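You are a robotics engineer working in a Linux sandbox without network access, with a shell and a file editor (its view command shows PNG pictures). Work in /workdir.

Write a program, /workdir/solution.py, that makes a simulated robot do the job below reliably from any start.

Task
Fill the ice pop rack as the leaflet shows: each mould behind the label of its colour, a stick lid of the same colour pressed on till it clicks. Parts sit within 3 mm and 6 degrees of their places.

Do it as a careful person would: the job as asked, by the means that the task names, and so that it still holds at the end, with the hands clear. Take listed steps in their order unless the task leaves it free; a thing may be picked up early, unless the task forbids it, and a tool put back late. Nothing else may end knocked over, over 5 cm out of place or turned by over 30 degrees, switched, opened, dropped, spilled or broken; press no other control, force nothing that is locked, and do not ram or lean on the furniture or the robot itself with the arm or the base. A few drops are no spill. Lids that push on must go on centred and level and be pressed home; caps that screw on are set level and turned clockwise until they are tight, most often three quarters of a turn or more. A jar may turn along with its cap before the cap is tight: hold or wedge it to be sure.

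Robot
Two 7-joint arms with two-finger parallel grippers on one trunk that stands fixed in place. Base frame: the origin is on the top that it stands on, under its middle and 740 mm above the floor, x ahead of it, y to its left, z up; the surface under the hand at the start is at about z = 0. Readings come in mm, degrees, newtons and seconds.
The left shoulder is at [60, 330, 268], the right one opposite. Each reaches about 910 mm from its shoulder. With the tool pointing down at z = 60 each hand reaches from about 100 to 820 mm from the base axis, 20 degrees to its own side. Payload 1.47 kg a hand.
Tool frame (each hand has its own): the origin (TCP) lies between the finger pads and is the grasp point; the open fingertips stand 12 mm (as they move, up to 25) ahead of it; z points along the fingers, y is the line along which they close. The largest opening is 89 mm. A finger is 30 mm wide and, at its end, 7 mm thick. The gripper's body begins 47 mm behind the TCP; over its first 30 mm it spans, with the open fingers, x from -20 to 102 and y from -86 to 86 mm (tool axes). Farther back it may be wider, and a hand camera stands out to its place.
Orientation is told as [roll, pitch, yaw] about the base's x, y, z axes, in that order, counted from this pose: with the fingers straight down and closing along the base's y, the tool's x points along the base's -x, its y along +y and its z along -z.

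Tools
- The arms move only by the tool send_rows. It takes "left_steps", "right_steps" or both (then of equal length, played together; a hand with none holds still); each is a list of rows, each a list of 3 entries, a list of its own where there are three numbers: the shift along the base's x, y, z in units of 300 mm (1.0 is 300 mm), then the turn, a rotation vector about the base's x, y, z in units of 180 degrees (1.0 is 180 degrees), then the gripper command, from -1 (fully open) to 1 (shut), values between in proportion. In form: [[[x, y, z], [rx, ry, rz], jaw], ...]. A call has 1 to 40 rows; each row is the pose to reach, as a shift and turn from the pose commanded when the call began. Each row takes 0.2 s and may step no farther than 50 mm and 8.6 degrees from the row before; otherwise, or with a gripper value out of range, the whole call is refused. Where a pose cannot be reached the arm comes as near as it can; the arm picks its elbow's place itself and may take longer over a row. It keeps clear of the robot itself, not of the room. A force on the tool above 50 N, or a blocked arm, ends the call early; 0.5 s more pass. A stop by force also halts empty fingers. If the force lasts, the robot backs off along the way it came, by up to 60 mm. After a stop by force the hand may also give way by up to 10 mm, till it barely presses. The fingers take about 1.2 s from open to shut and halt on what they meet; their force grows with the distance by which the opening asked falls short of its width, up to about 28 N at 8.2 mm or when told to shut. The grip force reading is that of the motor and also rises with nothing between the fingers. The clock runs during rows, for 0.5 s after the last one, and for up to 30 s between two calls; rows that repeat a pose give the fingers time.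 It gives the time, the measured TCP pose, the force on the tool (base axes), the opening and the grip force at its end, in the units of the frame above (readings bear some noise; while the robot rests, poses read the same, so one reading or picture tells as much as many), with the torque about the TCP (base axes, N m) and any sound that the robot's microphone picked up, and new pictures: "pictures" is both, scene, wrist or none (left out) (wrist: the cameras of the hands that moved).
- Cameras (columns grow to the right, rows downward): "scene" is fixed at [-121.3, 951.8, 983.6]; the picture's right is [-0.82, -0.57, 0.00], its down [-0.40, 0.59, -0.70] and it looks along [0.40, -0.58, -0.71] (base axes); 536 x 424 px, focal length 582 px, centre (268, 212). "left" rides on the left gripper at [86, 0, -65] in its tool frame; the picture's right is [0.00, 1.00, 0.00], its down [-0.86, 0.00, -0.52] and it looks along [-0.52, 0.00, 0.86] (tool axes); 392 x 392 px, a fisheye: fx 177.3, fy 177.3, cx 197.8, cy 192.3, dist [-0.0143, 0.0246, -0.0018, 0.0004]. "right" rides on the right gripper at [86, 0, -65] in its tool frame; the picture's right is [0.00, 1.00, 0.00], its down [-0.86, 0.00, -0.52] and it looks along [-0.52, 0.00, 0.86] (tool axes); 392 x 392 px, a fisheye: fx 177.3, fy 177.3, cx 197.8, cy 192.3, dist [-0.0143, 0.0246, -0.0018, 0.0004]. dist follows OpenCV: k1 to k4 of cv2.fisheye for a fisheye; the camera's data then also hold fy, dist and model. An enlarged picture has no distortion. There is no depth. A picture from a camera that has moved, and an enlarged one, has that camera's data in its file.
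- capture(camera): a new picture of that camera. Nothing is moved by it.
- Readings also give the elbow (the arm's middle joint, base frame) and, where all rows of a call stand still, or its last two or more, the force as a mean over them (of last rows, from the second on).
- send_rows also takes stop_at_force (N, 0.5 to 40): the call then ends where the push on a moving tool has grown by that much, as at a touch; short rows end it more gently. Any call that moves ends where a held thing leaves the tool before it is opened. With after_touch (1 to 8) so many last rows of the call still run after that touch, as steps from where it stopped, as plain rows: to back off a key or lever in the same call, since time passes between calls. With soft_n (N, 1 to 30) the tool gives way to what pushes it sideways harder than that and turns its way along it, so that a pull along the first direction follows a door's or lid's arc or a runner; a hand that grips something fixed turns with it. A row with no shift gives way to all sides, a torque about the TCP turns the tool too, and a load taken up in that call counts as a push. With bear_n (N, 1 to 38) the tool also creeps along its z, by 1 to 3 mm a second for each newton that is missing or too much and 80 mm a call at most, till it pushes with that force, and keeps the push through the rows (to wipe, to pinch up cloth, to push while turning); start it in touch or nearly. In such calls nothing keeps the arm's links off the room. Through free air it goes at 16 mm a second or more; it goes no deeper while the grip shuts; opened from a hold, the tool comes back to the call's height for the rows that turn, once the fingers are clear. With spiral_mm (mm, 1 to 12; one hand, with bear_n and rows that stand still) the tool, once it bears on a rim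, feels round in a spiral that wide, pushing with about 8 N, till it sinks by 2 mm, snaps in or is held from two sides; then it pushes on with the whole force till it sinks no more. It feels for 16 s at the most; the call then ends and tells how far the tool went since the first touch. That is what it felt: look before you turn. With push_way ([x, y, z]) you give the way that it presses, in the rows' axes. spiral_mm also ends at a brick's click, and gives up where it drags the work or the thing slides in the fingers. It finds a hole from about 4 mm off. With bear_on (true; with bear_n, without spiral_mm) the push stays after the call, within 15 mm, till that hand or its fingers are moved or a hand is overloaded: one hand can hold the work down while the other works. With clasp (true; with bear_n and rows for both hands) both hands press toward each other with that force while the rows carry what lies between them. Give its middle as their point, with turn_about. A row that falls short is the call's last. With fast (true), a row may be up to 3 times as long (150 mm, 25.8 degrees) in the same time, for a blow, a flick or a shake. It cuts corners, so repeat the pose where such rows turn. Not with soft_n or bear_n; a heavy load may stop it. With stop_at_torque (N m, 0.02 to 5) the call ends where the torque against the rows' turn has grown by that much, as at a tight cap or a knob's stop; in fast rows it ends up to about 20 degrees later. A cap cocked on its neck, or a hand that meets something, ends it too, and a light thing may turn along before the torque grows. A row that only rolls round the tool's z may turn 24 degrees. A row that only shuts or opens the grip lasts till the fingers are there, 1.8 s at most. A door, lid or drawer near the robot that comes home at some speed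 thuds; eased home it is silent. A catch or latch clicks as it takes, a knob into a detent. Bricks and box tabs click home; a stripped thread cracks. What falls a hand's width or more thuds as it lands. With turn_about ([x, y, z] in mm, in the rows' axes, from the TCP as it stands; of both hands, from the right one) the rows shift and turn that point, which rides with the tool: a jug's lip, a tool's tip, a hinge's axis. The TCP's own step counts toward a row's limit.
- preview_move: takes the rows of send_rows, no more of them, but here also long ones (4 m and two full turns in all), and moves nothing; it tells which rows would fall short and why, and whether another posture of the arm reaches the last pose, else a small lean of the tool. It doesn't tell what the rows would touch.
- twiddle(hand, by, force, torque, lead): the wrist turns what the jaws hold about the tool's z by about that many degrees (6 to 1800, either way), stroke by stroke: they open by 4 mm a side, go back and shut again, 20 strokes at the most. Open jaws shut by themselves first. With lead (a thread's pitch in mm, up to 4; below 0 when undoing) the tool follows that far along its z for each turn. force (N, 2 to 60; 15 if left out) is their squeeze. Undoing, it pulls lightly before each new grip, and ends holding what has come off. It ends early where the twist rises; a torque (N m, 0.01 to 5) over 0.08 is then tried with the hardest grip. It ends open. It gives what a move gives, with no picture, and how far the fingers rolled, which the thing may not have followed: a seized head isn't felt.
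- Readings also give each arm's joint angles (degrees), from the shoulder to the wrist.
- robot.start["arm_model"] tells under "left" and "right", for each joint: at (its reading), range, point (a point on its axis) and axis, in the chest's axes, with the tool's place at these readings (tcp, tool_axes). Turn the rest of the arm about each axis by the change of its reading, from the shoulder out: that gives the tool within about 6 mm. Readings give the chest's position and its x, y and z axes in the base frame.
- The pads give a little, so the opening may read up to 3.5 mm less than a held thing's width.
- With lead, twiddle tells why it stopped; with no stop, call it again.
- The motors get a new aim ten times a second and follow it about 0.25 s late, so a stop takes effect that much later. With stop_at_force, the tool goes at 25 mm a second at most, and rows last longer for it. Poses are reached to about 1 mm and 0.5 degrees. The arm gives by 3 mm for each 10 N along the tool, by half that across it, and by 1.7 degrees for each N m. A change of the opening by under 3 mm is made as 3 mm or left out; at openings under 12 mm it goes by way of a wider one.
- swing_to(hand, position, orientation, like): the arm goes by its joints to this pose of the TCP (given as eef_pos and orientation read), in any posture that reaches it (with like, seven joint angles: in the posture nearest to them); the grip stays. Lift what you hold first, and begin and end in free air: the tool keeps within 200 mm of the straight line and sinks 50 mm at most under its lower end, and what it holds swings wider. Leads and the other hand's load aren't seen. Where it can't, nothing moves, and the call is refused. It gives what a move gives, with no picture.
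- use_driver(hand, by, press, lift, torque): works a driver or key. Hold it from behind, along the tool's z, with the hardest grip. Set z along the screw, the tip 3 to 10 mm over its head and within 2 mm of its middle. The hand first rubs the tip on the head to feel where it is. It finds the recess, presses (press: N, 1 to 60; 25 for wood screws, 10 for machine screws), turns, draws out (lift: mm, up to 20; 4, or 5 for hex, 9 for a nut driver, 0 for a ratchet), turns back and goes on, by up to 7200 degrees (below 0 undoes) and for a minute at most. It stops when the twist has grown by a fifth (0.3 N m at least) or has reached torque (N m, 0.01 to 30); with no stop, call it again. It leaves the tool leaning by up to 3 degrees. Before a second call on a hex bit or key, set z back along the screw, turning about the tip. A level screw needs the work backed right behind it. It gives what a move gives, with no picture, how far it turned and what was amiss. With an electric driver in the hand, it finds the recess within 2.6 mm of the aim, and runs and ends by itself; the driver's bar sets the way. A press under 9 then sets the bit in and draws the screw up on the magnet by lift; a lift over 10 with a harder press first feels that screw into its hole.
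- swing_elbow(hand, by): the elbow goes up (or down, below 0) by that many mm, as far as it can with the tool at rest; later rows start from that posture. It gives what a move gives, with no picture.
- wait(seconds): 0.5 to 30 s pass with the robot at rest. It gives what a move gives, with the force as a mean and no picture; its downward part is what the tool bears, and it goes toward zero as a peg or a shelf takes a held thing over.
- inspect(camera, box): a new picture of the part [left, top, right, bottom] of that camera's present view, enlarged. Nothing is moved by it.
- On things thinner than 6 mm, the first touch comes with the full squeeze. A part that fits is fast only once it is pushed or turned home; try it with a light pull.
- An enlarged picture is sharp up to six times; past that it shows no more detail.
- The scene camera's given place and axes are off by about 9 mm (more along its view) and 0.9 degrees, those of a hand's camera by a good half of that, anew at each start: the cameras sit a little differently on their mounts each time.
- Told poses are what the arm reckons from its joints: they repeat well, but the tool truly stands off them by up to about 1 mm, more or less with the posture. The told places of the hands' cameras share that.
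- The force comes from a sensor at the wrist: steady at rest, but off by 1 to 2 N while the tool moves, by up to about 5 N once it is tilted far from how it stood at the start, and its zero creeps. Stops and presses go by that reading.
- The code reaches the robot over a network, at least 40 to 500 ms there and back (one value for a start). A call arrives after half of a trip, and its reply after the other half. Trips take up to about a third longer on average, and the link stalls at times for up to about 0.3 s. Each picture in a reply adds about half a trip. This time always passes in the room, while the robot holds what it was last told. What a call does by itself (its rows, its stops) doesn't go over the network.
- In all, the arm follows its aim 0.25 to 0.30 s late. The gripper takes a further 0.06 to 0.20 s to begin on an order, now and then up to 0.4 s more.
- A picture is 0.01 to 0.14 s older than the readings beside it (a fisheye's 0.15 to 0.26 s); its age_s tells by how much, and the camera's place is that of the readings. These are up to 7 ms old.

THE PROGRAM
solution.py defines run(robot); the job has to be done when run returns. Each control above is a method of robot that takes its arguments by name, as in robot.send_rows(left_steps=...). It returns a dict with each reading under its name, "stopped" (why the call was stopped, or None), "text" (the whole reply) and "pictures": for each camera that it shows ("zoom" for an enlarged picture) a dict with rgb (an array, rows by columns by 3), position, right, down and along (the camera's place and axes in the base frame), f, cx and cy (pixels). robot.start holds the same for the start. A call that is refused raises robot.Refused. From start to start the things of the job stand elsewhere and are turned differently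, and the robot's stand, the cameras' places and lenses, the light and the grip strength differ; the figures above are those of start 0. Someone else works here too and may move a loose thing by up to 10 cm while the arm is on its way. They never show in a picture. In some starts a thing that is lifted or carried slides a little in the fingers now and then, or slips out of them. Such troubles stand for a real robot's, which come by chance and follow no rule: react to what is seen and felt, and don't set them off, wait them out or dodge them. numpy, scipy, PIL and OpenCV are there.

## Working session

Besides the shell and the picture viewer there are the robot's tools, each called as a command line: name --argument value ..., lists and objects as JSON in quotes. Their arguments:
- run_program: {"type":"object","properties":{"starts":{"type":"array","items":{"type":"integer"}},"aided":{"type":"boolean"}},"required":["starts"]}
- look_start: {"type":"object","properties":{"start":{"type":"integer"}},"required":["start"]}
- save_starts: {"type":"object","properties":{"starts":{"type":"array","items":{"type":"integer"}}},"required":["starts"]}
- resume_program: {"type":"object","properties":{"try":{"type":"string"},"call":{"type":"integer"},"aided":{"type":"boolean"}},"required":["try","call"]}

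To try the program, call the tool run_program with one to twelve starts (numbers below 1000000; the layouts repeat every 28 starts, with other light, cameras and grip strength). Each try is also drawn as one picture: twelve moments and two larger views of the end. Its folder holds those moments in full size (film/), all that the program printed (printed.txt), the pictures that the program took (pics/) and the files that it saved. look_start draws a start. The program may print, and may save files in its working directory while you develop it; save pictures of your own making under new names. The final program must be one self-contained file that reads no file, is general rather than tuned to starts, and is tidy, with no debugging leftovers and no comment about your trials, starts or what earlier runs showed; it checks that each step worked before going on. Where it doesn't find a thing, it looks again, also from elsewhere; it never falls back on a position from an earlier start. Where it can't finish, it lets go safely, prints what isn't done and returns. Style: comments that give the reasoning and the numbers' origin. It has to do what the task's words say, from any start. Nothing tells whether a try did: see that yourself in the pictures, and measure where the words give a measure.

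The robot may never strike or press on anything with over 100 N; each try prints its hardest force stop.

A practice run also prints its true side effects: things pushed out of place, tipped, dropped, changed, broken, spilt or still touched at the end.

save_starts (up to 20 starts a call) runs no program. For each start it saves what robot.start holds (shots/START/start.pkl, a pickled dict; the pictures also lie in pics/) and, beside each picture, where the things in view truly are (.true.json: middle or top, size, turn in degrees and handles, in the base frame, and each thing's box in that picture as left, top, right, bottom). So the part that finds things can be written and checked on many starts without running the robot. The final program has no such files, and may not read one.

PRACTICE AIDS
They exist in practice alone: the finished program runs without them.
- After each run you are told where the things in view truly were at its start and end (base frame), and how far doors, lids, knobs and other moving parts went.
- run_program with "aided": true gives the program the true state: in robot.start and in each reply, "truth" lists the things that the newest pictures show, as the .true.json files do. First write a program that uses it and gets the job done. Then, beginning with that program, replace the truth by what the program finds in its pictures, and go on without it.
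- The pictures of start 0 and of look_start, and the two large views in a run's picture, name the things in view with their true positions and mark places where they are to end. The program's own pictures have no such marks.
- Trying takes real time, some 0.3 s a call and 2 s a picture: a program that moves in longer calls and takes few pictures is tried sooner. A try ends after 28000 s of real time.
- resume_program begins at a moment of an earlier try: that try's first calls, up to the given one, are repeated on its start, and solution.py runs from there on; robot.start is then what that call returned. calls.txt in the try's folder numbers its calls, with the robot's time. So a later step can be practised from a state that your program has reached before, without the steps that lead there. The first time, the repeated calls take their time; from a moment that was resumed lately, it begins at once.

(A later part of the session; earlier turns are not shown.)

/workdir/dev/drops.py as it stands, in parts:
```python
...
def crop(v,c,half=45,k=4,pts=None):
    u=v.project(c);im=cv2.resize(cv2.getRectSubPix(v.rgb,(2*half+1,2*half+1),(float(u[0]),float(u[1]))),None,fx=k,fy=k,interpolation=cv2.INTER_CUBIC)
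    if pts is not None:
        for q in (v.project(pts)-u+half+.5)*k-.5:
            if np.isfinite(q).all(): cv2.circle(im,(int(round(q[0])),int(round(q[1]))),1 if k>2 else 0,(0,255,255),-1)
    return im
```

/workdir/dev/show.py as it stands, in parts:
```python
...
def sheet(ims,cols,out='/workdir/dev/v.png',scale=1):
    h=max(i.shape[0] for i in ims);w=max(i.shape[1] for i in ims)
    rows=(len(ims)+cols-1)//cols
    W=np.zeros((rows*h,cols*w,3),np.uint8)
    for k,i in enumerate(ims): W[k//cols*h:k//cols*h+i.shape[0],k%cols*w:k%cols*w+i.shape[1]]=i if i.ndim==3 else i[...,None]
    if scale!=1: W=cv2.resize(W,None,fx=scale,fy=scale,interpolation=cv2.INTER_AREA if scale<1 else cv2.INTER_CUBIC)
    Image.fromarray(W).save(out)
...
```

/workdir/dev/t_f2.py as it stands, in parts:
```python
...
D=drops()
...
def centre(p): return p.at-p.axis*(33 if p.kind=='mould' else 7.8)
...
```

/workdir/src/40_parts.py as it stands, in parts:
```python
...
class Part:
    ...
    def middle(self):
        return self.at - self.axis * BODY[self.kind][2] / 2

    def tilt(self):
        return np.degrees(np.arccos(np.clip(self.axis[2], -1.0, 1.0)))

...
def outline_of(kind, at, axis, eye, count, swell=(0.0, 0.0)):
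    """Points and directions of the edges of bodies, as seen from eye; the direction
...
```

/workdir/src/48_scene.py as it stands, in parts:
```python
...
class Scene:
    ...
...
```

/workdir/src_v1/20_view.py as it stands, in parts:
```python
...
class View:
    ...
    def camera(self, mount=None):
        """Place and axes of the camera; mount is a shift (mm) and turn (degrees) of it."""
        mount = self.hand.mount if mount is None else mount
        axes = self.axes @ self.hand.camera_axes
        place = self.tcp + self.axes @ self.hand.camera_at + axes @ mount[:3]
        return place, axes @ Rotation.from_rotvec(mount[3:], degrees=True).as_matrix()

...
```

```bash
        rack, shares = fit_outline(views, lambda x, view: (rack_point(x, points), directions @ turn(x[2]).T),
                                   self.rack, np.array([3.0, 3.0, 1.0]), (4, 2, 2))
        NOTE("rack", np.round(rack, 1).tolist(), np.round(shares, 2))
        if max(shares) > 0.4:
            self.rack = rack
        return max(shares) > 0.4

    def in_place(self, views, kind, number):
        """Whether the pictures show a part of the label's colour within 3 mm of its place in this hole."""
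        home, body = self.home(kind, number), "seated" if kind == "mould" else kind
        for score, part in search_parts(views, body, level_grid(home[:2], (4, 4), home[2], 2.0), UP, 0.3)[:1]:
            share = fit_part(views, part, (2, 2, 2 if len(views) > 1 else 0.01), (0.01,) * 3)
            NOTE("in place", kind, number, len(views), part.colour, round(score, 2), round(share, 2), np.round(part.at - home, 1))
            return part.colour == self.labels[number % 3] and share > 0.6 and (abs(part.at - home) < 3.0).all()
        NOTE("in place", kind, number, len(views), "nothing")
        return False

    def standing(self, views, middle, half):
        """The parts that the pictures show standing on the top or in the drainer.
        Those that are known by now are added to the loose ones."""
        rated = []
        for kind, height in STANDING.items():
            grid = level_grid(middle, half, height)
            grid = grid[next(self.box_distances(grid))[0] > 12]
            for x, y, radius, _ in self.robot:
                grid = grid[np.linalg.norm(grid[:, :2] - [x, y], axis=1) > radius + 30]
            for score, part in search_parts(views, kind, grid, UP, 0.55):
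                share = fit_part(views, part, (3, 3, 0.01), (0.01,) * 3)
                # A mouth and a disc are circles of much the same size; the handle tells them apart.
                handle = find_handle(views, part) if kind == "lid" else 0.25
                if share > 0.7 and handle > 0.12:
                    rated.append((score + handle, part))
                    NOTE("  seen", kind, part.colour, np.round(part.at, 1), round(score, 2), round(share, 2), round(handle, 2))
        seen = [part for score, part in rated
                if all(score >= other or np.linalg.norm(part.at - rival.at) > 30 for other, rival in rated)]
        self.loose += [part for part in seen if all(np.linalg.norm(part.at - known.at) > 30 for known in self.loose)]
        return seen

    def strays(self, views, kind, colour, middle, half, without=None):
        """Parts in any pose, other than the known ones, that the pictures show: (score, part), best first."""
        columns = self.columns(without)
        known = np.array([(0, 0, -100)] + [part.middle() for part in self.parts() if part.kind == kind and part is not without])

        def possible(middles):
            # A part at rest has its middle within 40 mm of what bears it, and little below its top.
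            room = self.room(middles, columns)
            return (room > -12) & (room < 40) & (np.linalg.norm(middles[:, None] - known, axis=2) > 22).all(1)

        spots = np.vstack([level_grid(middle, (half, half), z, 7.0) for z in np.arange(19.0, 125.0, 7.0)])
        found = search_any_pose(views, kind, colour, spots, possible, self.buried)
        NOTE("strays", kind, colour, np.round(middle), [(round(s, 2), np.round(p.at).tolist(), round(p.tilt())) for s, p in found[:3]])
        return found


# ---------------------------------------------------------------- ways to hold a part

OPENING = {"mould": 60.0, "lid": 32.0}          # about 8 and 12 mm to spare on each side
# What the opening reads on a mould's body, and on anything from a lid's stick to its handle's width.
HOLDING = {"mould": (33.0, 46.0), "lid": (0.8, 20.0)}
# The tilts at which a part rests on the top: a mould standing or lying, and a lid
# on its rim and either the stick's or the handle's end.
RESTING = {"mould": (0.0, 86.0), "lid": (66.0, 117.0)}


def gripper_points(kind):
    """Points all over the open and the closed gripper, its camera and the wrist, in tool axes."""
    blocks = gripper_blocks(OPENING[kind])[:-1] + gripper_blocks(np.mean(HOLDING[kind]))[:-1] + [
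        box([-22, 22], [-50, 50], [-50, -80]), box([-42, 42], [-55, 55], [-110, -170]),
        box([-55, 55], [-55, 55], [-200, -300]), box([70, 104], [-16, 16], [-58, -92])]
    return np.unique(np.vstack([(b[:, None] + b[None]).reshape(-1, 3) / 2 for b in blocks]), axis=0)


def grasp_yaws(hand, part):
    """The yaws at which the fingers can close on a part, as (cost, yaw)."""
    if part.kind == "lid" and part.tilt() < 30:
        # The pads take the handle's faces. They turn a lid that is up to 20 degrees off.
        yaw = 90 * hand.side + wrap(part.yaw - 90, 180)
        return [(2 * abs(off) + abs(half) / 2, yaw + half + off) for half in (-180, 0, 180) for off in (-12, 0, 12)]
    # Otherwise they close across the axis, give or take 15 degrees. For an
    # upright mould that is any yaw, and the one for the rack is handiest.
    yaws = np.degrees(np.arctan2(part.axis[1], part.axis[0])) + np.arange(-540, 541, 15)
    skews = [(abs(part.axis @ turn(yaw)[:, 1]), yaw) for yaw in yaws if abs(yaw - hand.easy_yaw(part.at)) < 140]
    return [(100 * skew + abs(yaw - 90 * hand.side) / 10, yaw) for skew, yaw in skews if skew < 0.27]


def grasps(hand, part):
    """Ways to take a part, as (cost, pose). The best have the fingers along its axis,
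    since it can then be put upright without a lean."""
    options, disc = [], part.hull()
    for (cost, yaw), lean in itertools.product(grasp_yaws(hand, part), range(-40, 56, 5)):
        axes = axes_of(pose(part.at, yaw, lean))
        askew = np.arccos(np.clip(-part.axis @ axes[:, 2], -1.0, 1.0))
        # A hold is the height on the axis that comes between the pads, and how far the fingertips reach past it.
        if part.kind == "mould":
            # At its rim, or the more it lies across the fingers, the nearer its middle.
            holds = [(-22 * (1 - np.cos(askew)), reach) for reach in (17.8, 12.0, 7.0)]
        else:
            # By the handle or the stick, with the 30 mm wide fingers 3 mm clear of the disc.
            holds = []
            for height in (20.0, 27.0, -34.0, -42.0):
                x, _, z = ((disc - part.at - height * part.axis) @ axes).T
                deepest = min([20.0, *z[abs(x) < 18]]) - 3
                holds += [(height, reach) for reach in {deepest, min(deepest, 7.0)} if reach >= 5]
        for height, reach in holds:
            at = part.at + height * part.axis - (fingertip(np.mean(HOLDING[part.kind])) - reach) * axes[:, 2]
            if askew < 0.75 or part.tilt() > 30:
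                options.append((cost + abs(lean) + 2 * np.degrees(askew) + 2 * (18 - reach) + abs(height) / 2, pose(at, yaw, lean)))
    return options


def lean_for(held):
    """The hand's lean that puts a held part upright."""
    return np.degrees(np.arctan2(held.axis[0], -held.axis[2]))


def pose_for(held, at, yaw, lean=None):
    """The hand's pose that holds a part at this point; upright, unless a lean is given."""
    p = pose(at, yaw, lean_for(held) if lean is None else lean)
    return shifted(p, -axes_of(p) @ held.at)


def track_held(hand, held):
    """Measures how a held part has slid down or swung between the pads."""
    view, level = hand.view, turn(hand.aim[3])
    swings = np.arange(-24.0, 25.0, 3.0) if held.kind == "mould" else np.zeros(1)
    tried = [(slide, swing) for slide in np.arange(-6.0, 25.0, 1.5) for swing in swings]
    frames = np.array([view.axes @ turn(0, swing) for _, swing in tried])
    at = view.tcp + frames @ held.at - np.outer([slide for slide, _ in tried], UP)
    axis = frames @ held.axis
    scores = likeness([view], lambda eye: outline_of(held.kind, at, axis, eye, 28), 8)
    scores *= colour_shares([view], held.kind, at, axis)[:, COLOURS.index(held.colour)] > 0.5
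    best = (scores - 0.005 * np.linalg.norm(tried, axis=1)).argmax()
    part = Part(held.kind, held.colour, at[best], axis[best])
    share = fit_part([view], part, (0.3, 0.3, 4), (0.01, 3 if held.kind == "mould" else 0.01, 0.01), level)
    NOTE("held", np.array(tried[best]), round(scores[best], 2), round(share, 2), np.round((part.at - view.tcp) @ view.axes, 1), np.round(part.axis @ view.axes, 2))
    if scores[best] > 0.35 and share > 0.55:
        in_hand = as_held(view, part)
        held.at, held.axis = in_hand.at, in_hand.axis


def as_held(tool, part):
    """The part in the tool's axes; the fingers centre it between them."""
    return Part(part.kind, part.colour, (part.at - tool.tcp) @ tool.axes * [1, 0, 1], unit(part.axis @ tool.axes * [1, 0, 1]))
E
cat > src/50_job.py <<'E'

# ---------------------------------------------------------------- the job

class Mishap(Exception):
    """A step that didn't work; the job goes on from a fresh look."""


# Places to look over a hand's side of the top from, as (x, y, yaw) for the left hand.
STATIONS = [(340, 170, 90), (300, 290, 175), (330, 420, 90)]
# Places to look round for a lost part; together they cover what the hands reach.
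HUNTING_SPOTS = [(x, y) for x in (160, 370) for y in (-500, -300, -100, 100, 300, 500)]
TRAVEL_HEIGHT = 215.0


class Job:
    def __init__(self, robot):
        self.robot = robot
        self.hands = [Hand(robot, "left"), Hand(robot, "right")]
        self.scene = Scene(self.hands)
        self.active = None              # the hand that is over the work
        self.taking = None              # the part that it is taking or holds, and the grasp
        self.bad_grasps = []
        self.lost_at = {}               # by kind and colour, where a part was last known to be
        self.sought = set()             # kinds and colours of which one was hunted in vain

    # ------------------------------------------------------------ getting about

    def go(self, hand, path, **options):
        why = hand.move(path, **options)
        if why:
            raise Mishap(f"the {hand.name} hand stopped: {why}")

    def park(self, hand):
        # 300 mm is above the leaflet, the tallest thing here.
        self.go(hand, hand.route(pose([280, 480 * hand.side, 300], 120 * hand.side), 300))

    def use(self, hand):
        """Only one hand at a time is over the work."""
        other, self.active = self.active, self.active or hand
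        if other not in (None, hand):
            self.park(other)
        self.active = hand

    def nearest_hands(self, point):
        return sorted(self.hands, key=lambda hand: np.linalg.norm(point[:2] - hand.shoulder))

    def ready(self, hand, point):
        """Brings a hand into play for work at this point."""
        self.use(hand)
        if np.linalg.norm(point[:2] - hand.shoulder) < 220:
            # Work far across leaves the elbow swung aside; near the shoulder it has to be up.
            self.go(hand, hand.route(pose([330, 330 * hand.side, TRAVEL_HEIGHT], 120 * hand.side), TRAVEL_HEIGHT))
            hand.lift_elbow()

    def look_from(self, hand, goal, height=TRAVEL_HEIGHT):
        self.use(hand)
        self.go(hand, hand.route(goal, height), look=True)
        return hand.view

    def over(self, hand, point, z, yaw):
        """An upright pose over a point, or as near as the trunk and the arm's column allow."""
        spot = np.array(point[:2], float)
        for centre in (np.zeros(2), hand.shoulder):
            spot = centre + (spot - centre) * max(1.0, 165 / (np.linalg.norm(spot - centre) + 1e-6))
        p = pose([*spot, z], yaw)
        while hand.cramped(p):
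            p[2] += 5
        return p

    def look_round(self, hand, point):
        """Pictures of a point from three sides, with the fingers above anything that may lie there."""
        self.use(hand)
        middle, views = hand.easy_yaw(self.over(hand, point, 190, 0)), []
        for yaw in middle + np.array([100, 0, -100]) * (1 if hand.aim[3] > middle else -1):
            p = self.over(hand, point, 190, yaw)
            if hand.reaches(hand.route(p, TRAVEL_HEIGHT)):
                views.append(self.look_from(hand, p))
        if len(views) < 2:
            raise Mishap(f"the {hand.name} hand can't look at {np.round(point[:2])}")
        return views

    def choose(self, hand, options, kind, height, without=None):
        """Of (cost, pose) options, the cheapest that has room and that the arm reaches, or None."""
        points, columns, rated = gripper_points(kind), self.scene.columns(without), {}
        for cost, p in options:
            # The wrist's last joint ends at 175 degrees; a lean shifts that somewhat.
            if abs(p[3] - hand.easy_yaw(p)) < 140:
                room = self.scene.clearance(p, points, columns)
                # A graze is the last resort: the way in stops at a light touch.
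                cost += 4 * max(0.0, 12 - room) + 50 * max(0.0, 1 - room) + 6 * hand.cramped(p)
                alike = tuple(np.round(p / [60, 60, 1000, 1, 1]))
                if room > -3 and cost < rated.get(alike, (np.inf,))[0]:
                    rated[alike] = (cost, p)
        for _, p in sorted(rated.values(), key=lambda pair: pair[0])[:60]:
            if hand.reaches(hand.route(p, height)):
                return p
        return None

    # ------------------------------------------------------------ the rack

    def find_rack(self):
        for hand in self.hands:
            for x, y, yaw in ((300, 120, 90), (300, 280, 90), (300, 0, 90), (260, 120, 160)):
                view = self.look_from(hand, pose([x, y * hand.side, 300], yaw * hand.side))
                score, *rack, _ = search_rack(view, (320, 0), (200, 400), np.arange(-45, 46, 3), self.scene.free_holes())
                NOTE("rack search", round(score, 2), np.round(rack))
                if score > 0.6:                         # the rack gives 0.8, the drainer under 0.5
                    self.scene.rack = np.array(rack)
                    return
        raise Mishap("the rack is nowhere to be seen")

    def study_rack(self, hand):
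        """Calibrates a hand's camera on the empty rack, and reads the labels."""
        scene = self.scene
        for attempt in range(3):
            views = []
            for x, y, z, yaw in ((0, 60, 170, 90), (-50, 0, 170, 165), (0, 30, 230, 50), (-75, 0, 145, 10)):
                at = rack_point(scene.rack, [x, (y + 20 * attempt) * hand.side, z + 10 * attempt])
                views.append(self.look_from(hand, pose(at, scene.rack[2] + yaw * hand.side), 170))
            rack = calibrate(hand, views, scene.rack)
            if rack is None:
                self.find_rack()
                continue
            scene.rack, scene.labels = rack, scene.labels or read_labels(views[-1:], rack)
            if scene.labels:
                return
        raise Mishap("the rack and its labels can't be made out")

    def survey(self, hand):
        """Notes the parts that stand on a hand's side."""
        views = [self.look_from(hand, pose([x, y * hand.side, 250], yaw * hand.side)) for x, y, yaw in STATIONS]
        self.scene.standing(views, (330, 270 * hand.side), (290, 350))

    # ------------------------------------------------------------ finding a part

    def measure(self, hand, part):
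        """Measures a stray part from three sides. Returns how clearly it shows."""
        views = self.look_round(hand, part.middle())
        for score, found in self.scene.strays(views, part.kind, part.colour, part.middle()[:2], 42, part)[:1]:
            part.at, part.axis = found.at, found.axis
            if part.kind == "mould":
                fit_part(views, part, (2, 2, 2), (4, 4, 4))
            if part.tilt() < 7:                         # within the error of the fit, it stands
                part.axis = UP
                fit_part(views, part, (2, 2, 2), (0.01,) * 3)
            if part.kind == "lid" and part.tilt() < 30:
                find_handle(views, part)
            NOTE("measured", part, np.round(part.at, 1), np.round(part.axis, 2), round(score, 2))
            return score
        return 0.0

    def hunt(self, kind, colour):
        """Looks for a lost part, first where it was last known to be, and notes it.
        A part in the clear scores 0.55 or more, and chance likenesses up to 0.45."""
        start = self.lost_at.get((kind, colour), self.scene.rack)[:2]
        best = (0.42, None)
        for spot in [start, *sorted(np.array(HUNTING_SPOTS, float), key=lambda s: np.linalg.norm(s - start))]:
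            hand = self.nearest_hands(spot)[0]
            self.ready(hand, spot)
            for score, part in self.scene.strays(self.look_round(hand, spot), kind, colour, spot, 150)[:3]:
                if score > 0.4 and best[0] < 0.55:
                    best = max(best, (self.measure(hand, part), part), key=lambda pair: pair[0])
            if best[0] >= 0.55:
                break
        if best[1]:
            self.scene.loose.append(best[1])
        else:
            self.sought.add((kind, colour))

    def next_part(self, kind, colour):
        """The loose part to take next. A lost one is found first, as it may lie in the way."""
        scene = self.scene

        def known():
            return [part for part in scene.loose if (part.kind, part.colour) == (kind, colour)]

        due = sum(scene.labels[n % 3] == colour for n in set(range(6)) - scene.placed[kind])
        if len(known()) < due and not (known() and (kind, colour) in self.sought):
            self.hunt(kind, colour)
        # Parts close to a shoulder need a leaning hand and so room beside them: they come last.
        return min(known(), default=None, key=lambda part: (
            part.mishaps // 3, not part.stray, min(abs(np.linalg.norm(part.at[:2] - h.shoulder) - 330) for h in self.hands)))

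    def lose(self, part, why):
        self.scene.loose.remove(part)
        self.lost_at[part.kind, part.colour] = part.at
        self.sought.discard((part.kind, part.colour))
        raise Mishap(f"{part} {why}")

    # ------------------------------------------------------------ picking

    def plan_grasp(self, hand, part):
        options = [(cost, p) for cost, p in grasps(hand, part)
                   if all(np.linalg.norm((p - bad) / [20, 20, 20, 20, 7]) > 1 for bad in self.bad_grasps)]
        return self.choose(hand, options, part.kind, hand.aim[2], part)

    def aim_at(self, hand, part):
        """Looks at a part from near by, and returns the grasp for it or None."""
        if part.stray:
            if self.measure(hand, part) < 0.4:
                self.lose(part, "is no longer where it was")
            return self.plan_grasp(hand, part)
        grasp = self.plan_grasp(hand, part)
        for _ in range(3):
            if grasp is None:
                break
            # From 60 mm over the grasp the fingertips are above every part.
            spot = self.over(hand, part.at, grasp[2] + 60, grasp[3])
            seen = self.scene.standing([self.look_from(hand, spot, spot[2])], part.at[:2], (110, 110))
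            near = [p for p in seen if (p.kind, p.colour) == (part.kind, part.colour) and np.linalg.norm(p.at - part.at) < 30]
            if not near:
                self.lose(part, "is no longer where it was")
            part.at, part.yaw = near[0].at, near[0].yaw
            grasp = self.plan_grasp(hand, part)
            # A handle's way is best judged from along it.
            if part.kind == "mould" or grasp is None or abs(wrap(grasp[3] - spot[3], 180)) < 25:
                break
        return grasp

    def between_fingers(self, hand, part):
        if part.kind == "mould":
            return colour_shares([hand.view], "mould", part.at, part.axis)[COLOURS.index(part.colour)] > 0.5
        # A disc in its place scores 0.5 or more, and one that is 8 mm off under 0.4.
        spots = level_grid(part.at[:2], (1.5, 1.5), part.at[2], 1.5)
        return likeness([hand.view], lambda eye: outline_of("lid", spots, part.axis + 0 * spots, eye, 28), 6).max() > 0.42

    def check_hold(self, hand, part):
        if not HOLDING[part.kind][0] < hand.gap < HOLDING[part.kind][1]:
            raise Mishap(f"the fingers are {hand.gap} mm apart and don't hold {part}")

    def pick(self, part):
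        """Takes a part. Returns the hand and the part in that hand's tool axes."""
        for hand in self.nearest_hands(part.at):
            self.ready(hand, part.at)
            self.go(hand, [raised(hand.aim, max(hand.aim[2], TRAVEL_HEIGHT))], gap=OPENING[part.kind])
            grasp = self.aim_at(hand, part)
            if grasp is not None:
                break
        else:
            raise Mishap(f"there is no way to take {part}")
        NOTE("grasp", part, np.round(grasp, 1))
        self.taking = (part, grasp)
        self.go(hand, hand.route(shifted(grasp, -45 * axes_of(grasp)[:, 2]), hand.aim[2]))
        self.go(hand, [grasp], guard=6, step=5, look=not part.stray)
        if not part.stray and not self.between_fingers(hand, part):
            raise Mishap(f"{part} isn't between the fingers")
        hand.grip(0.0)
        NOTE("gap", hand.gap)
        self.check_hold(hand, part)
        self.scene.loose.remove(part)
        return hand, as_held(hand, part)

    def lift(self, hand, held, goal):
        """Lifts a part so that it passes 15 mm over whatever stands near its way to
        the goal pose. Returns the hand's height."""
        way = np.linspace(hand.tcp[:2], goal[:2], 20)
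        tops = [top for part in self.scene.parts() for x, y, r, top in part.columns()
                if np.linalg.norm(way - [x, y], axis=1).min() < r + 80]
        hanging = max(depth_below(held.kind, axes_of(p) @ held.axis) - (axes_of(p) @ held.at)[2]
                      for p in np.linspace(hand.aim, goal, 5))
        height = max(max([HOME["mould"], *tops]) + 15 + max(hanging, 30), hand.aim[2] + 20)
        # Close to its shoulder the arm finds its way up only in small steps, and a stray part may be caught.
        near = np.linalg.norm(hand.tcp[:2] - hand.shoulder) < 220
        stray = self.taking[0].stray
        self.go(hand, [raised(hand.aim, height)], step=5 if near or stray else 25, guard=10 if stray else None)
        return height

    def let_go(self, hand, held):
        """Opens the fingers and draws them back along themselves."""
        hand.grip(OPENING[held.kind])
        self.taking = None
        self.lost_at[held.kind, held.colour] = hand.tcp
        self.go(hand, [shifted(hand.aim, -40 * hand.axes[:, 2]), shifted(hand.aim, -40 * hand.axes[:, 2] + 30 * UP)],
                step=20, look=True)

    # ------------------------------------------------------------ placing

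    def plan_entry(self, hand, held, number, aligned):
        """The pose that holds a part at home in a hole, or None."""
        # A lid's handle goes along the rows; the camera best hangs over the places still free.
        turns = (-90, 90, 270) if aligned else range(-90, 271, 15)
        options = [(abs(t - 90) / 5, pose_for(held, self.scene.home(held.kind, number), self.scene.rack[2] + t * hand.side))
                   for t in turns]
        return self.choose(hand, options, held.kind, 180.0)

    def insert(self, hand, held, number, goal, pressed):
        """Puts a mould into its hole or a lid on its mould, and with pressed clicks the lid home."""
        scene, kind = self.scene, held.kind
        twist = goal[3] - scene.rack[2]

        def over(rise):
            return pose_for(held, scene.home(kind, number) + rise * UP, scene.rack[2] + twist)

        # Where the mould's lower end is 10 mm over the plate, or the stick's over the rim.
        entry = (RACK_TOP if kind == "mould" else HOME["mould"]) + 10 + depth_below(kind, UP) - HOME[kind]
        height = self.lift(hand, held, goal)
        self.go(hand, hand.route(over(entry + 10), height), look=True)
        for _ in range(3):
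            for _ in range(3):
                if not scene.track_rack([hand.view], held):
                    raise Mishap("the rack isn't where it was")
                track_held(hand, held)
                moved = np.linalg.norm((over(entry) - hand.aim) / [1.5, 1.5, 20, 2, 2])
                self.go(hand, [over(entry)], step=15, look=moved > 1)
                if moved <= 1:
                    break
            hand.heard = ""
            if not hand.move([over(10)], guard=4, step=5):
                hand.move([over(-6)], guard=3, step=1.5)
            short = hand.tcp[2] - over(0)[2]
            NOTE("touch", round(short, 1), hand.force, hand.gap)
            self.check_hold(hand, held)
            # A part may have slid a little; one that meets a rim stops about 40 mm short.
            if short < 14 and (not pressed or self.press(hand)):
                return self.let_go(hand, held)
            self.go(hand, [raised(hand.aim, over(entry + 5)[2])], step=10, look=True)
        raise Mishap(f"{held} doesn't go home")

    def press(self, hand):
        """Presses a lid on till it clicks. The arm gives like a spring, so each 2 mm
        asked add about 4 N; a push fit takes 35 N at most."""
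        def clicked():
            return "snap" in hand.heard or "click" in hand.heard

        for _ in range(18):
            # Following the sideways force lets the lid centre itself on the rim.
            if clicked() or hand.force[2] > 40 or hand.move(
                    [shifted(hand.aim, np.r_[0.2 * hand.force[:2], -2.0])], step=1, rest=2, pressing=True):
                break
        NOTE("pressed", hand.force, hand.heard, np.round(hand.tcp - hand.aim[:3], 1))
        hand.move([raised(hand.aim, hand.tcp[2])], step=3, pressing=True)
        return clicked()

    def plan_laying(self, hand, held):
        """The pose that sets a part down on a free spot, as near upright as the hold
        allows, and turned so that a leaning hand has room to take it again."""
        scene, options = self.scene, []
        points, columns = gripper_points(held.kind), scene.columns()
        spots = level_grid((scene.rack[0] - 20, 250 * hand.side), (90, 270), 40, 30)
        worth = (np.minimum(scene.room(spots, columns, 3.0), 100) - np.linalg.norm(spots - hand.tcp, axis=1) / 20
                 - np.maximum(0, 330 - np.linalg.norm(spots[:, :2] - hand.shoulder, axis=1)) / 3)
        for i, off in itertools.product(np.argsort(-worth)[:10], range(-120, 121, 30)):
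            azimuth = hand.easy_yaw(spots[i]) + off
            again = pose(spots[i], azimuth, 50)
            cost = 4 * max(0.0, 12 - scene.clearance(again, points, columns)) + 3 * hand.cramped(again) - worth[i]
            for rest, half, limit in itertools.product(RESTING[held.kind], (-180, 0, 180), (30, 55)):
                wanted = wrap(lean_for(held) + (-rest if half else rest))
                lean = np.clip(wanted, -limit, limit)
                axis = axes_of(pose(UP, azimuth + half, lean)) @ held.axis
                p = pose_for(held, [*spots[i, :2], depth_below(held.kind, axis)], azimuth + half, lean)
                # Where a fingertip would be lowest, the part is let go that much higher.
                higher = max(0.0, 6 - (p[:3] + points[points[:, 2] > 0] @ axes_of(p).T)[:, 2].min())
                options.append((cost + 2 * rest + 12 * abs(wanted - lean) + abs(lean) / 2 + 3 * higher, shifted(p, higher * UP)))
        return self.choose(hand, sorted(options, key=lambda pair: pair[0])[:400], held.kind, 180.0)

    def lay_down(self, hand, held):
        goal = self.plan_laying(hand, held)
        if goal is None:
            raise Mishap(f"there is no way to set {held} down")
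        NOTE("lay", np.round(goal, 1), np.round(axes_of(goal) @ held.axis, 2))
        self.go(hand, hand.route(shifted(goal, 25 * UP), self.lift(hand, held, goal)))
        hand.move([shifted(goal, -6 * UP)], guard=3, step=3)
        NOTE("touch", round(hand.tcp[2] - goal[2], 1), hand.force, hand.gap)
        self.check_hold(hand, held)
        part = Part(held.kind, held.colour, hand.tcp + hand.axes @ held.at, hand.axes @ held.axis, stray=True)
        self.let_go(hand, held)
        self.scene.loose.append(part)

    def advance(self, part, number):
        """Takes a part and puts it home. One that has fallen is first set upright, in
        as many steps as that takes: a mould on the top, a lid loosely on its mould."""
        scene, kind = self.scene, part.kind
        hand, held = self.pick(part)
        final = part.tilt() < 15 and (kind == "mould" or hand.gap < HANDLE_THICK + 3)
        goal = None
        if final or kind == "lid" and abs(lean_for(held)) < 42:
            goal = self.plan_entry(hand, held, number, final and kind == "lid")
        if goal is None:
            return self.lay_down(hand, held)
        self.insert(hand, held, number, goal, final and kind == "lid")
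        if not final:
            return scene.loose.append(Part(kind, part.colour, scene.home(kind, number) + 4 * UP, stray=True))
        # A lid that has clicked is on; the last look checks it once more.
        if not (scene.in_place([hand.view], kind, number) or kind == "lid"
                or scene.in_place(self.look_round(hand, scene.home(kind, number)), kind, number)):
            raise Mishap(f"{part} doesn't sit in its place")
        scene.placed[kind].add(number)

    # ------------------------------------------------------------ the whole

    def make_safe(self):
        """Puts back what the hand still holds, opens it and lifts it clear."""
        hand, taking, self.taking = self.active, self.taking, None
        hand.read(self.robot.wait(seconds=1.5))         # what has fallen comes to rest
        if taking:
            part, grasp = taking
            if part not in self.scene.loose and hand.gap < HOLDING[part.kind][0]:
                self.lost_at[part.kind, part.colour] = hand.tcp
                self.sought.discard((part.kind, part.colour))
            else:
                self.bad_grasps.append(grasp)
                if part not in self.scene.loose:
                    if np.linalg.norm(hand.tcp[:2] - grasp[:2]) > 10:
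                        hand.move(hand.route(shifted(grasp, 70 * UP), TRAVEL_HEIGHT))
                    hand.move([shifted(grasp, -4 * UP)], guard=3, step=4)
                    self.scene.loose.append(part)
            hand.grip(max(OPENING[part.kind], hand.gap + 10 * (hand.asked_gap == 0)))
            hand.move([shifted(hand.aim, -30 * hand.axes[:, 2])], step=10)
        hand.move([raised(hand.aim, max(hand.aim[2], TRAVEL_HEIGHT))], step=10)

    def check_rack(self):
        """Pictures of the rack from three sides; finds it anew if it has been moved."""
        hand = self.active
        views = self.look_round(hand, self.scene.rack)
        if not self.scene.track_rack(views):
            self.find_rack()
            views = self.look_round(hand, self.scene.rack)
            self.scene.track_rack(views)
        return views

    def fill(self, kind, number):
        """Gets a part into a hole, through whatever goes wrong on the way."""
        colour, troubled = self.scene.labels[number % 3], False
        for _ in range(12):
            part = None
            try:
                if troubled:
                    self.check_rack()
                part, troubled = self.next_part(kind, colour), False
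                if part is None:
                    print(f"no loose {colour} {kind} is to be seen")
                    return
                self.advance(part, number)
                if number in self.scene.placed[kind]:
                    return
            except (Mishap, self.robot.Refused) as why:
                print(f"{why}; trying again")
                troubled = "rack" in str(why) or "home" in str(why)
                if part:
                    part.mishaps += 1
                self.make_safe()

    def work(self):
        for hand in self.hands[::-1]:
            self.park(hand)
        self.find_rack()
        for hand in self.hands:
            self.study_rack(hand)
            self.survey(hand)
        self.scene.note_drainer()
        NOTE("labels", self.scene.labels, self.scene.drainer)
        # The leaflet's order: the back row and then the front row, first of moulds and then of lids.
        steps = [("mould", n) for n in (0, 1, 2, 3, 4, 5)] + [("lid", n) for n in (2, 1, 0, 5, 4, 3)]
        placed = self.scene.placed
        for kind, number in 2 * steps:                  # the second round takes up what the first left
            if number not in placed[kind] and (kind == "mould" or number in placed["mould"]):
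                self.fill(kind, number)
        views = self.check_rack()
        for number in sorted(placed["lid"]):
            if not (self.scene.in_place(views, "lid", number) or self.scene.in_place(
                    self.look_round(self.active, self.scene.home("lid", number)), "lid", number)):
                print(f"the lid in {place_name(number)} clicked, but isn't clearly seen in its place")

    def finish(self):
        """Lets go, gets the hands clear and tells what isn't done."""
        try:
            if self.active:
                if self.taking:
                    self.make_safe()
                self.park(self.active)
        except (Mishap, self.robot.Refused) as why:
            print(why)
        missing = [f"the {kind} in {place_name(n)}" for kind, done in self.scene.placed.items() for n in range(6) if n not in done]
        print("not done: " + ", ".join(missing) if missing else "all done: six moulds are in place with their lids clicked on")


def place_name(number):
    return f"the {('back', 'front')[number // 3]} row's {('left', 'middle', 'right')[number % 3]} hole"


def run(robot):
    job = Job(robot)
    try:
        job.work()
    except (Mishap, robot.Refused) as why:
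        print(why)
    finally:
        job.finish()
E
cat > dev/t_f2.py <<'E'
from drops import *
from multiprocessing import Pool
D=drops()
mode=sys.argv[1]
if len(sys.argv)>2: D=[d for d in D if d.name in sys.argv[2:]]
def centre(p): return p.at-p.axis*(33 if p.kind=='mould' else 7.8)
import off; off.NOTE=lambda *a:None
def scene_of(d):
    S=Scene(list(d.R.hands.values()));S.rack=d.rack;S.labels=list(COLOURS)
    S.loose=[Part('lid',c,a) for c,a,t in true_parts(d.R.truth0,'lid')]
    dr=d.R.thing('drainer')[0];S.drainer=[((*dr['centre'][:2],dr['yaw']),np.array([100,72.]),54)]
    S.loose=[]
    for k in('mould','lid'):
        for c,a,t in true_parts(d.truth,k):
            if t['tilt']<3 and np.linalg.norm(np.array(t['centre'])-d.c)>6 and all(np.linalg.norm(a-p.at)>3 for p in S.loose): S.loose.append(Part(k,c,a))
    return S
def one(k):
    d=D[k];t=time.time();S=scene_of(d)
    V=d.V if mode!='s' else d.S
    F=S.strays(V,d.kind,d.colour,d.c[:2]+[3,-2],42 if mode=='c' else 150)
    ok=[i for i,(s,p) in enumerate(F) if np.linalg.norm(centre(p)-d.c)<12]
    others=[np.array(t['centre']) for t in d.truth if d.colour in t['name'] and d.kind in t['name'] and t['tilt']>3]
    false=[s for s,p in F if all(np.linalg.norm(centre(p)-o)>30 for o in others+[d.c])]
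    txt=f'{d.name:7s}{d.kind[0]}{d.colour[0]} z{d.c[2]:.0f} t{d.tilt:.0f}: '
    if ok:
        s,p=F[ok[0]]
        if d.kind=='mould' and mode=='c': fit_part(V,p,(2,2,2),(4,4,4))
        txt+=f'#{ok[0]} {s:.2f} e{np.linalg.norm(centre(p)-d.c):.1f} dt{p.tilt()-d.tilt:.0f}'
    else: txt+='MISSED'
    return txt+f' f{max(false+[0]):.2f} {time.time()-t:.0f}s'
if __name__=='__main__':
    with Pool(2) as P: T=P.map(one,range(len(D)),1)
    for i in range(0,len(T),3): print(' | '.join(T[i:i+3]))
E
cd dev; export OMP_NUM_THREADS=1 OPENBLAS_NUM_THREADS=1; timeout 570 python3 t_f2.py w
```

```text
14#119 mo z68 t86: #0 0.88 e0.7 dt-1 f0.83 4s | 14#141 lo z24 t113: MISSED f0.55 6s | 14#162 lp z69 t67: #1 0.55 e1.4 dt1 f0.57 6s
14#183 lw z20 t67: #0 0.76 e1.0 dt1 f0.59 19s | 14#225 lp z93 t0: #1 0.54 e0.6 dt3 f0.54 8s | 15#35  mw z20 t86: #0 0.86 e2.4 dt9 f0.00 2s
15#57  mp z83 t0: #0 0.82 e1.8 dt0 f0.54 2s | 15#131 mo z111 t0: #0 0.92 e2.2 dt0 f0.70 3s | 15#175 lp z55 t15: #0 0.70 e4.9 dt3 f0.44 2s
15#197 lw z20 t67: #0 0.64 e0.7 dt-0 f0.45 12s | 15#218 lo z37 t142: #0 0.55 e7.0 dt15 f0.46 4s | 16#45  mp z20 t86: #0 0.68 e0.8 dt0 f0.00 2s
16#83  mw z19 t86: #0 0.73 e2.5 dt-0 f0.69 7s | 16#122 mo z20 t86: #0 0.87 e0.9 dt-1 f0.25 1s | 16#144 lo z24 t117: #1 0.71 e1.7 dt-1 f0.72 2s
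16#166 lp z24 t117: #0 0.56 e1.0 dt1 f0.47 3s | 16#187 lw z20 t67: #0 0.64 e1.8 dt-3 f0.64 13s | 16#210 lo z28 t126: #0 0.65 e1.0 dt0 f0.63 4s
16#256 lw z57 t180: #4 0.48 e3.8 dt-5 f0.65 26s | 18#67  mo z19 t86: #0 0.83 e0.7 dt-0 f0.00 1s | 18#125 mo z83 t0: #0 0.83 e3.1 dt3 f0.00 2s
18#147 lo z24 t115: #0 0.73 e1.2 dt0 f0.45 2s | 18#170 lp z87 t68: #1 0.55 e1.0 dt3 f0.60 5s | 18#191 lw z20 t69: #0 0.73 e1.7 dt2 f0.45 11s
18#212 lo z24 t116: #0 0.47 e7.8 dt12 f0.35 2s | 19#50  mp z20 t86: #0 0.77 e1.5 dt-1 f0.00 1s | 19#88  mw z19 t86: #1 0.71 e1.8 dt-0 f0.78 11s
19#144 lo z37 t142: #2 0.49 e7.1 dt2 f0.54 6s | 19#165 lp z24 t117: #0 0.69 e2.8 dt-1 f0.21 1s | 19#187 lw z24 t117: #0 0.69 e1.7 dt-3 f0.44 14s
20#34  mw z20 t86: #0 0.84 e1.4 dt-1 f0.79 8s | 20#140 lo z57 t95: #0 0.71 e1.0 dt-1 f0.56 6s | 20#183 lw z88 t89: #3 0.44 e2.2 dt-6 f0.46 20s
20#204 lo z73 t117: #1 0.55 e0.5 dt-7 f0.60 4s | 20#225 lp z74 t67: #0 0.61 e4.6 dt1 f0.39 2s | 21#100 mp z20 t86: #0 0.80 e1.4 dt1 f0.61 2s
21#140 lo z24 t118: #1 0.59 e1.9 dt3 f0.60 5s | 21#161 lp z56 t18: #0 0.73 e4.9 dt5 f0.00 2s | 21#245 lw z57 t87: #1 0.49 e11.3 dt7 f0.53 27s
22#36  mw z20 t86: #0 0.83 e1.5 dt-0 f0.56 7s | 22#144 lo z102 t0: MISSED f0.73 4s | 22#189 lw z33 t124: #0 0.68 e1.6 dt1 f0.56 27s
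22#212 lo z62 t95: MISSED f0.55 7s
```

```bash
cd /workdir/dev; export OMP_NUM_THREADS=1 OPENBLAS_NUM_THREADS=1; cat > t_f3.py <<'E'
import sys; names=sys.argv[1:]; sys.argv=['x','w']
from t_f2 import *
def two(d):
    S=scene_of(d);F=S.strays(d.V,d.kind,d.colour,d.c[:2]+[3,-2],150)
    others=[np.array(t['centre']) for t in d.truth if d.colour in t['name'] and d.kind in t['name'] and t['tilt']>3]
    s,p=[(s,p) for s,p in F if all(np.linalg.norm(centre(p)-o)>30 for o in others+[d.c])][0]
    ims=[crop(v,p.middle(),40,2,np.vstack([outline_of(p.kind,p.at,p.axis,v.camera()[0],24)[0],p.at+np.outer(range(0,35,4),p.axis)])) for v in d.V[:3]]
    ims+=[0*ims[0]]*(3-len(ims))
    cv2.putText(ims[0],f'{d.name} {s:.2f}',(2,12),0,.42,(255,255,0),1);cv2.putText(ims[1],f'{np.round(p.at).astype(int)} t{p.tilt():.0f}',(2,12),0,.42,(255,255,0),1)
    return ims
def f(k): return two(D[k])
with Pool(2) as P: T=P.map(f,[k for k,d in enumerate(D) if d.name in names],1)
sheet(sum(T,[]),9)
E
python3 t_f3.py 14#119 14#183 15#131 16#83 16#144 16#187 16#256 18#170 19#88 20#34 22#144 21#140
```

```text
(no output)
```

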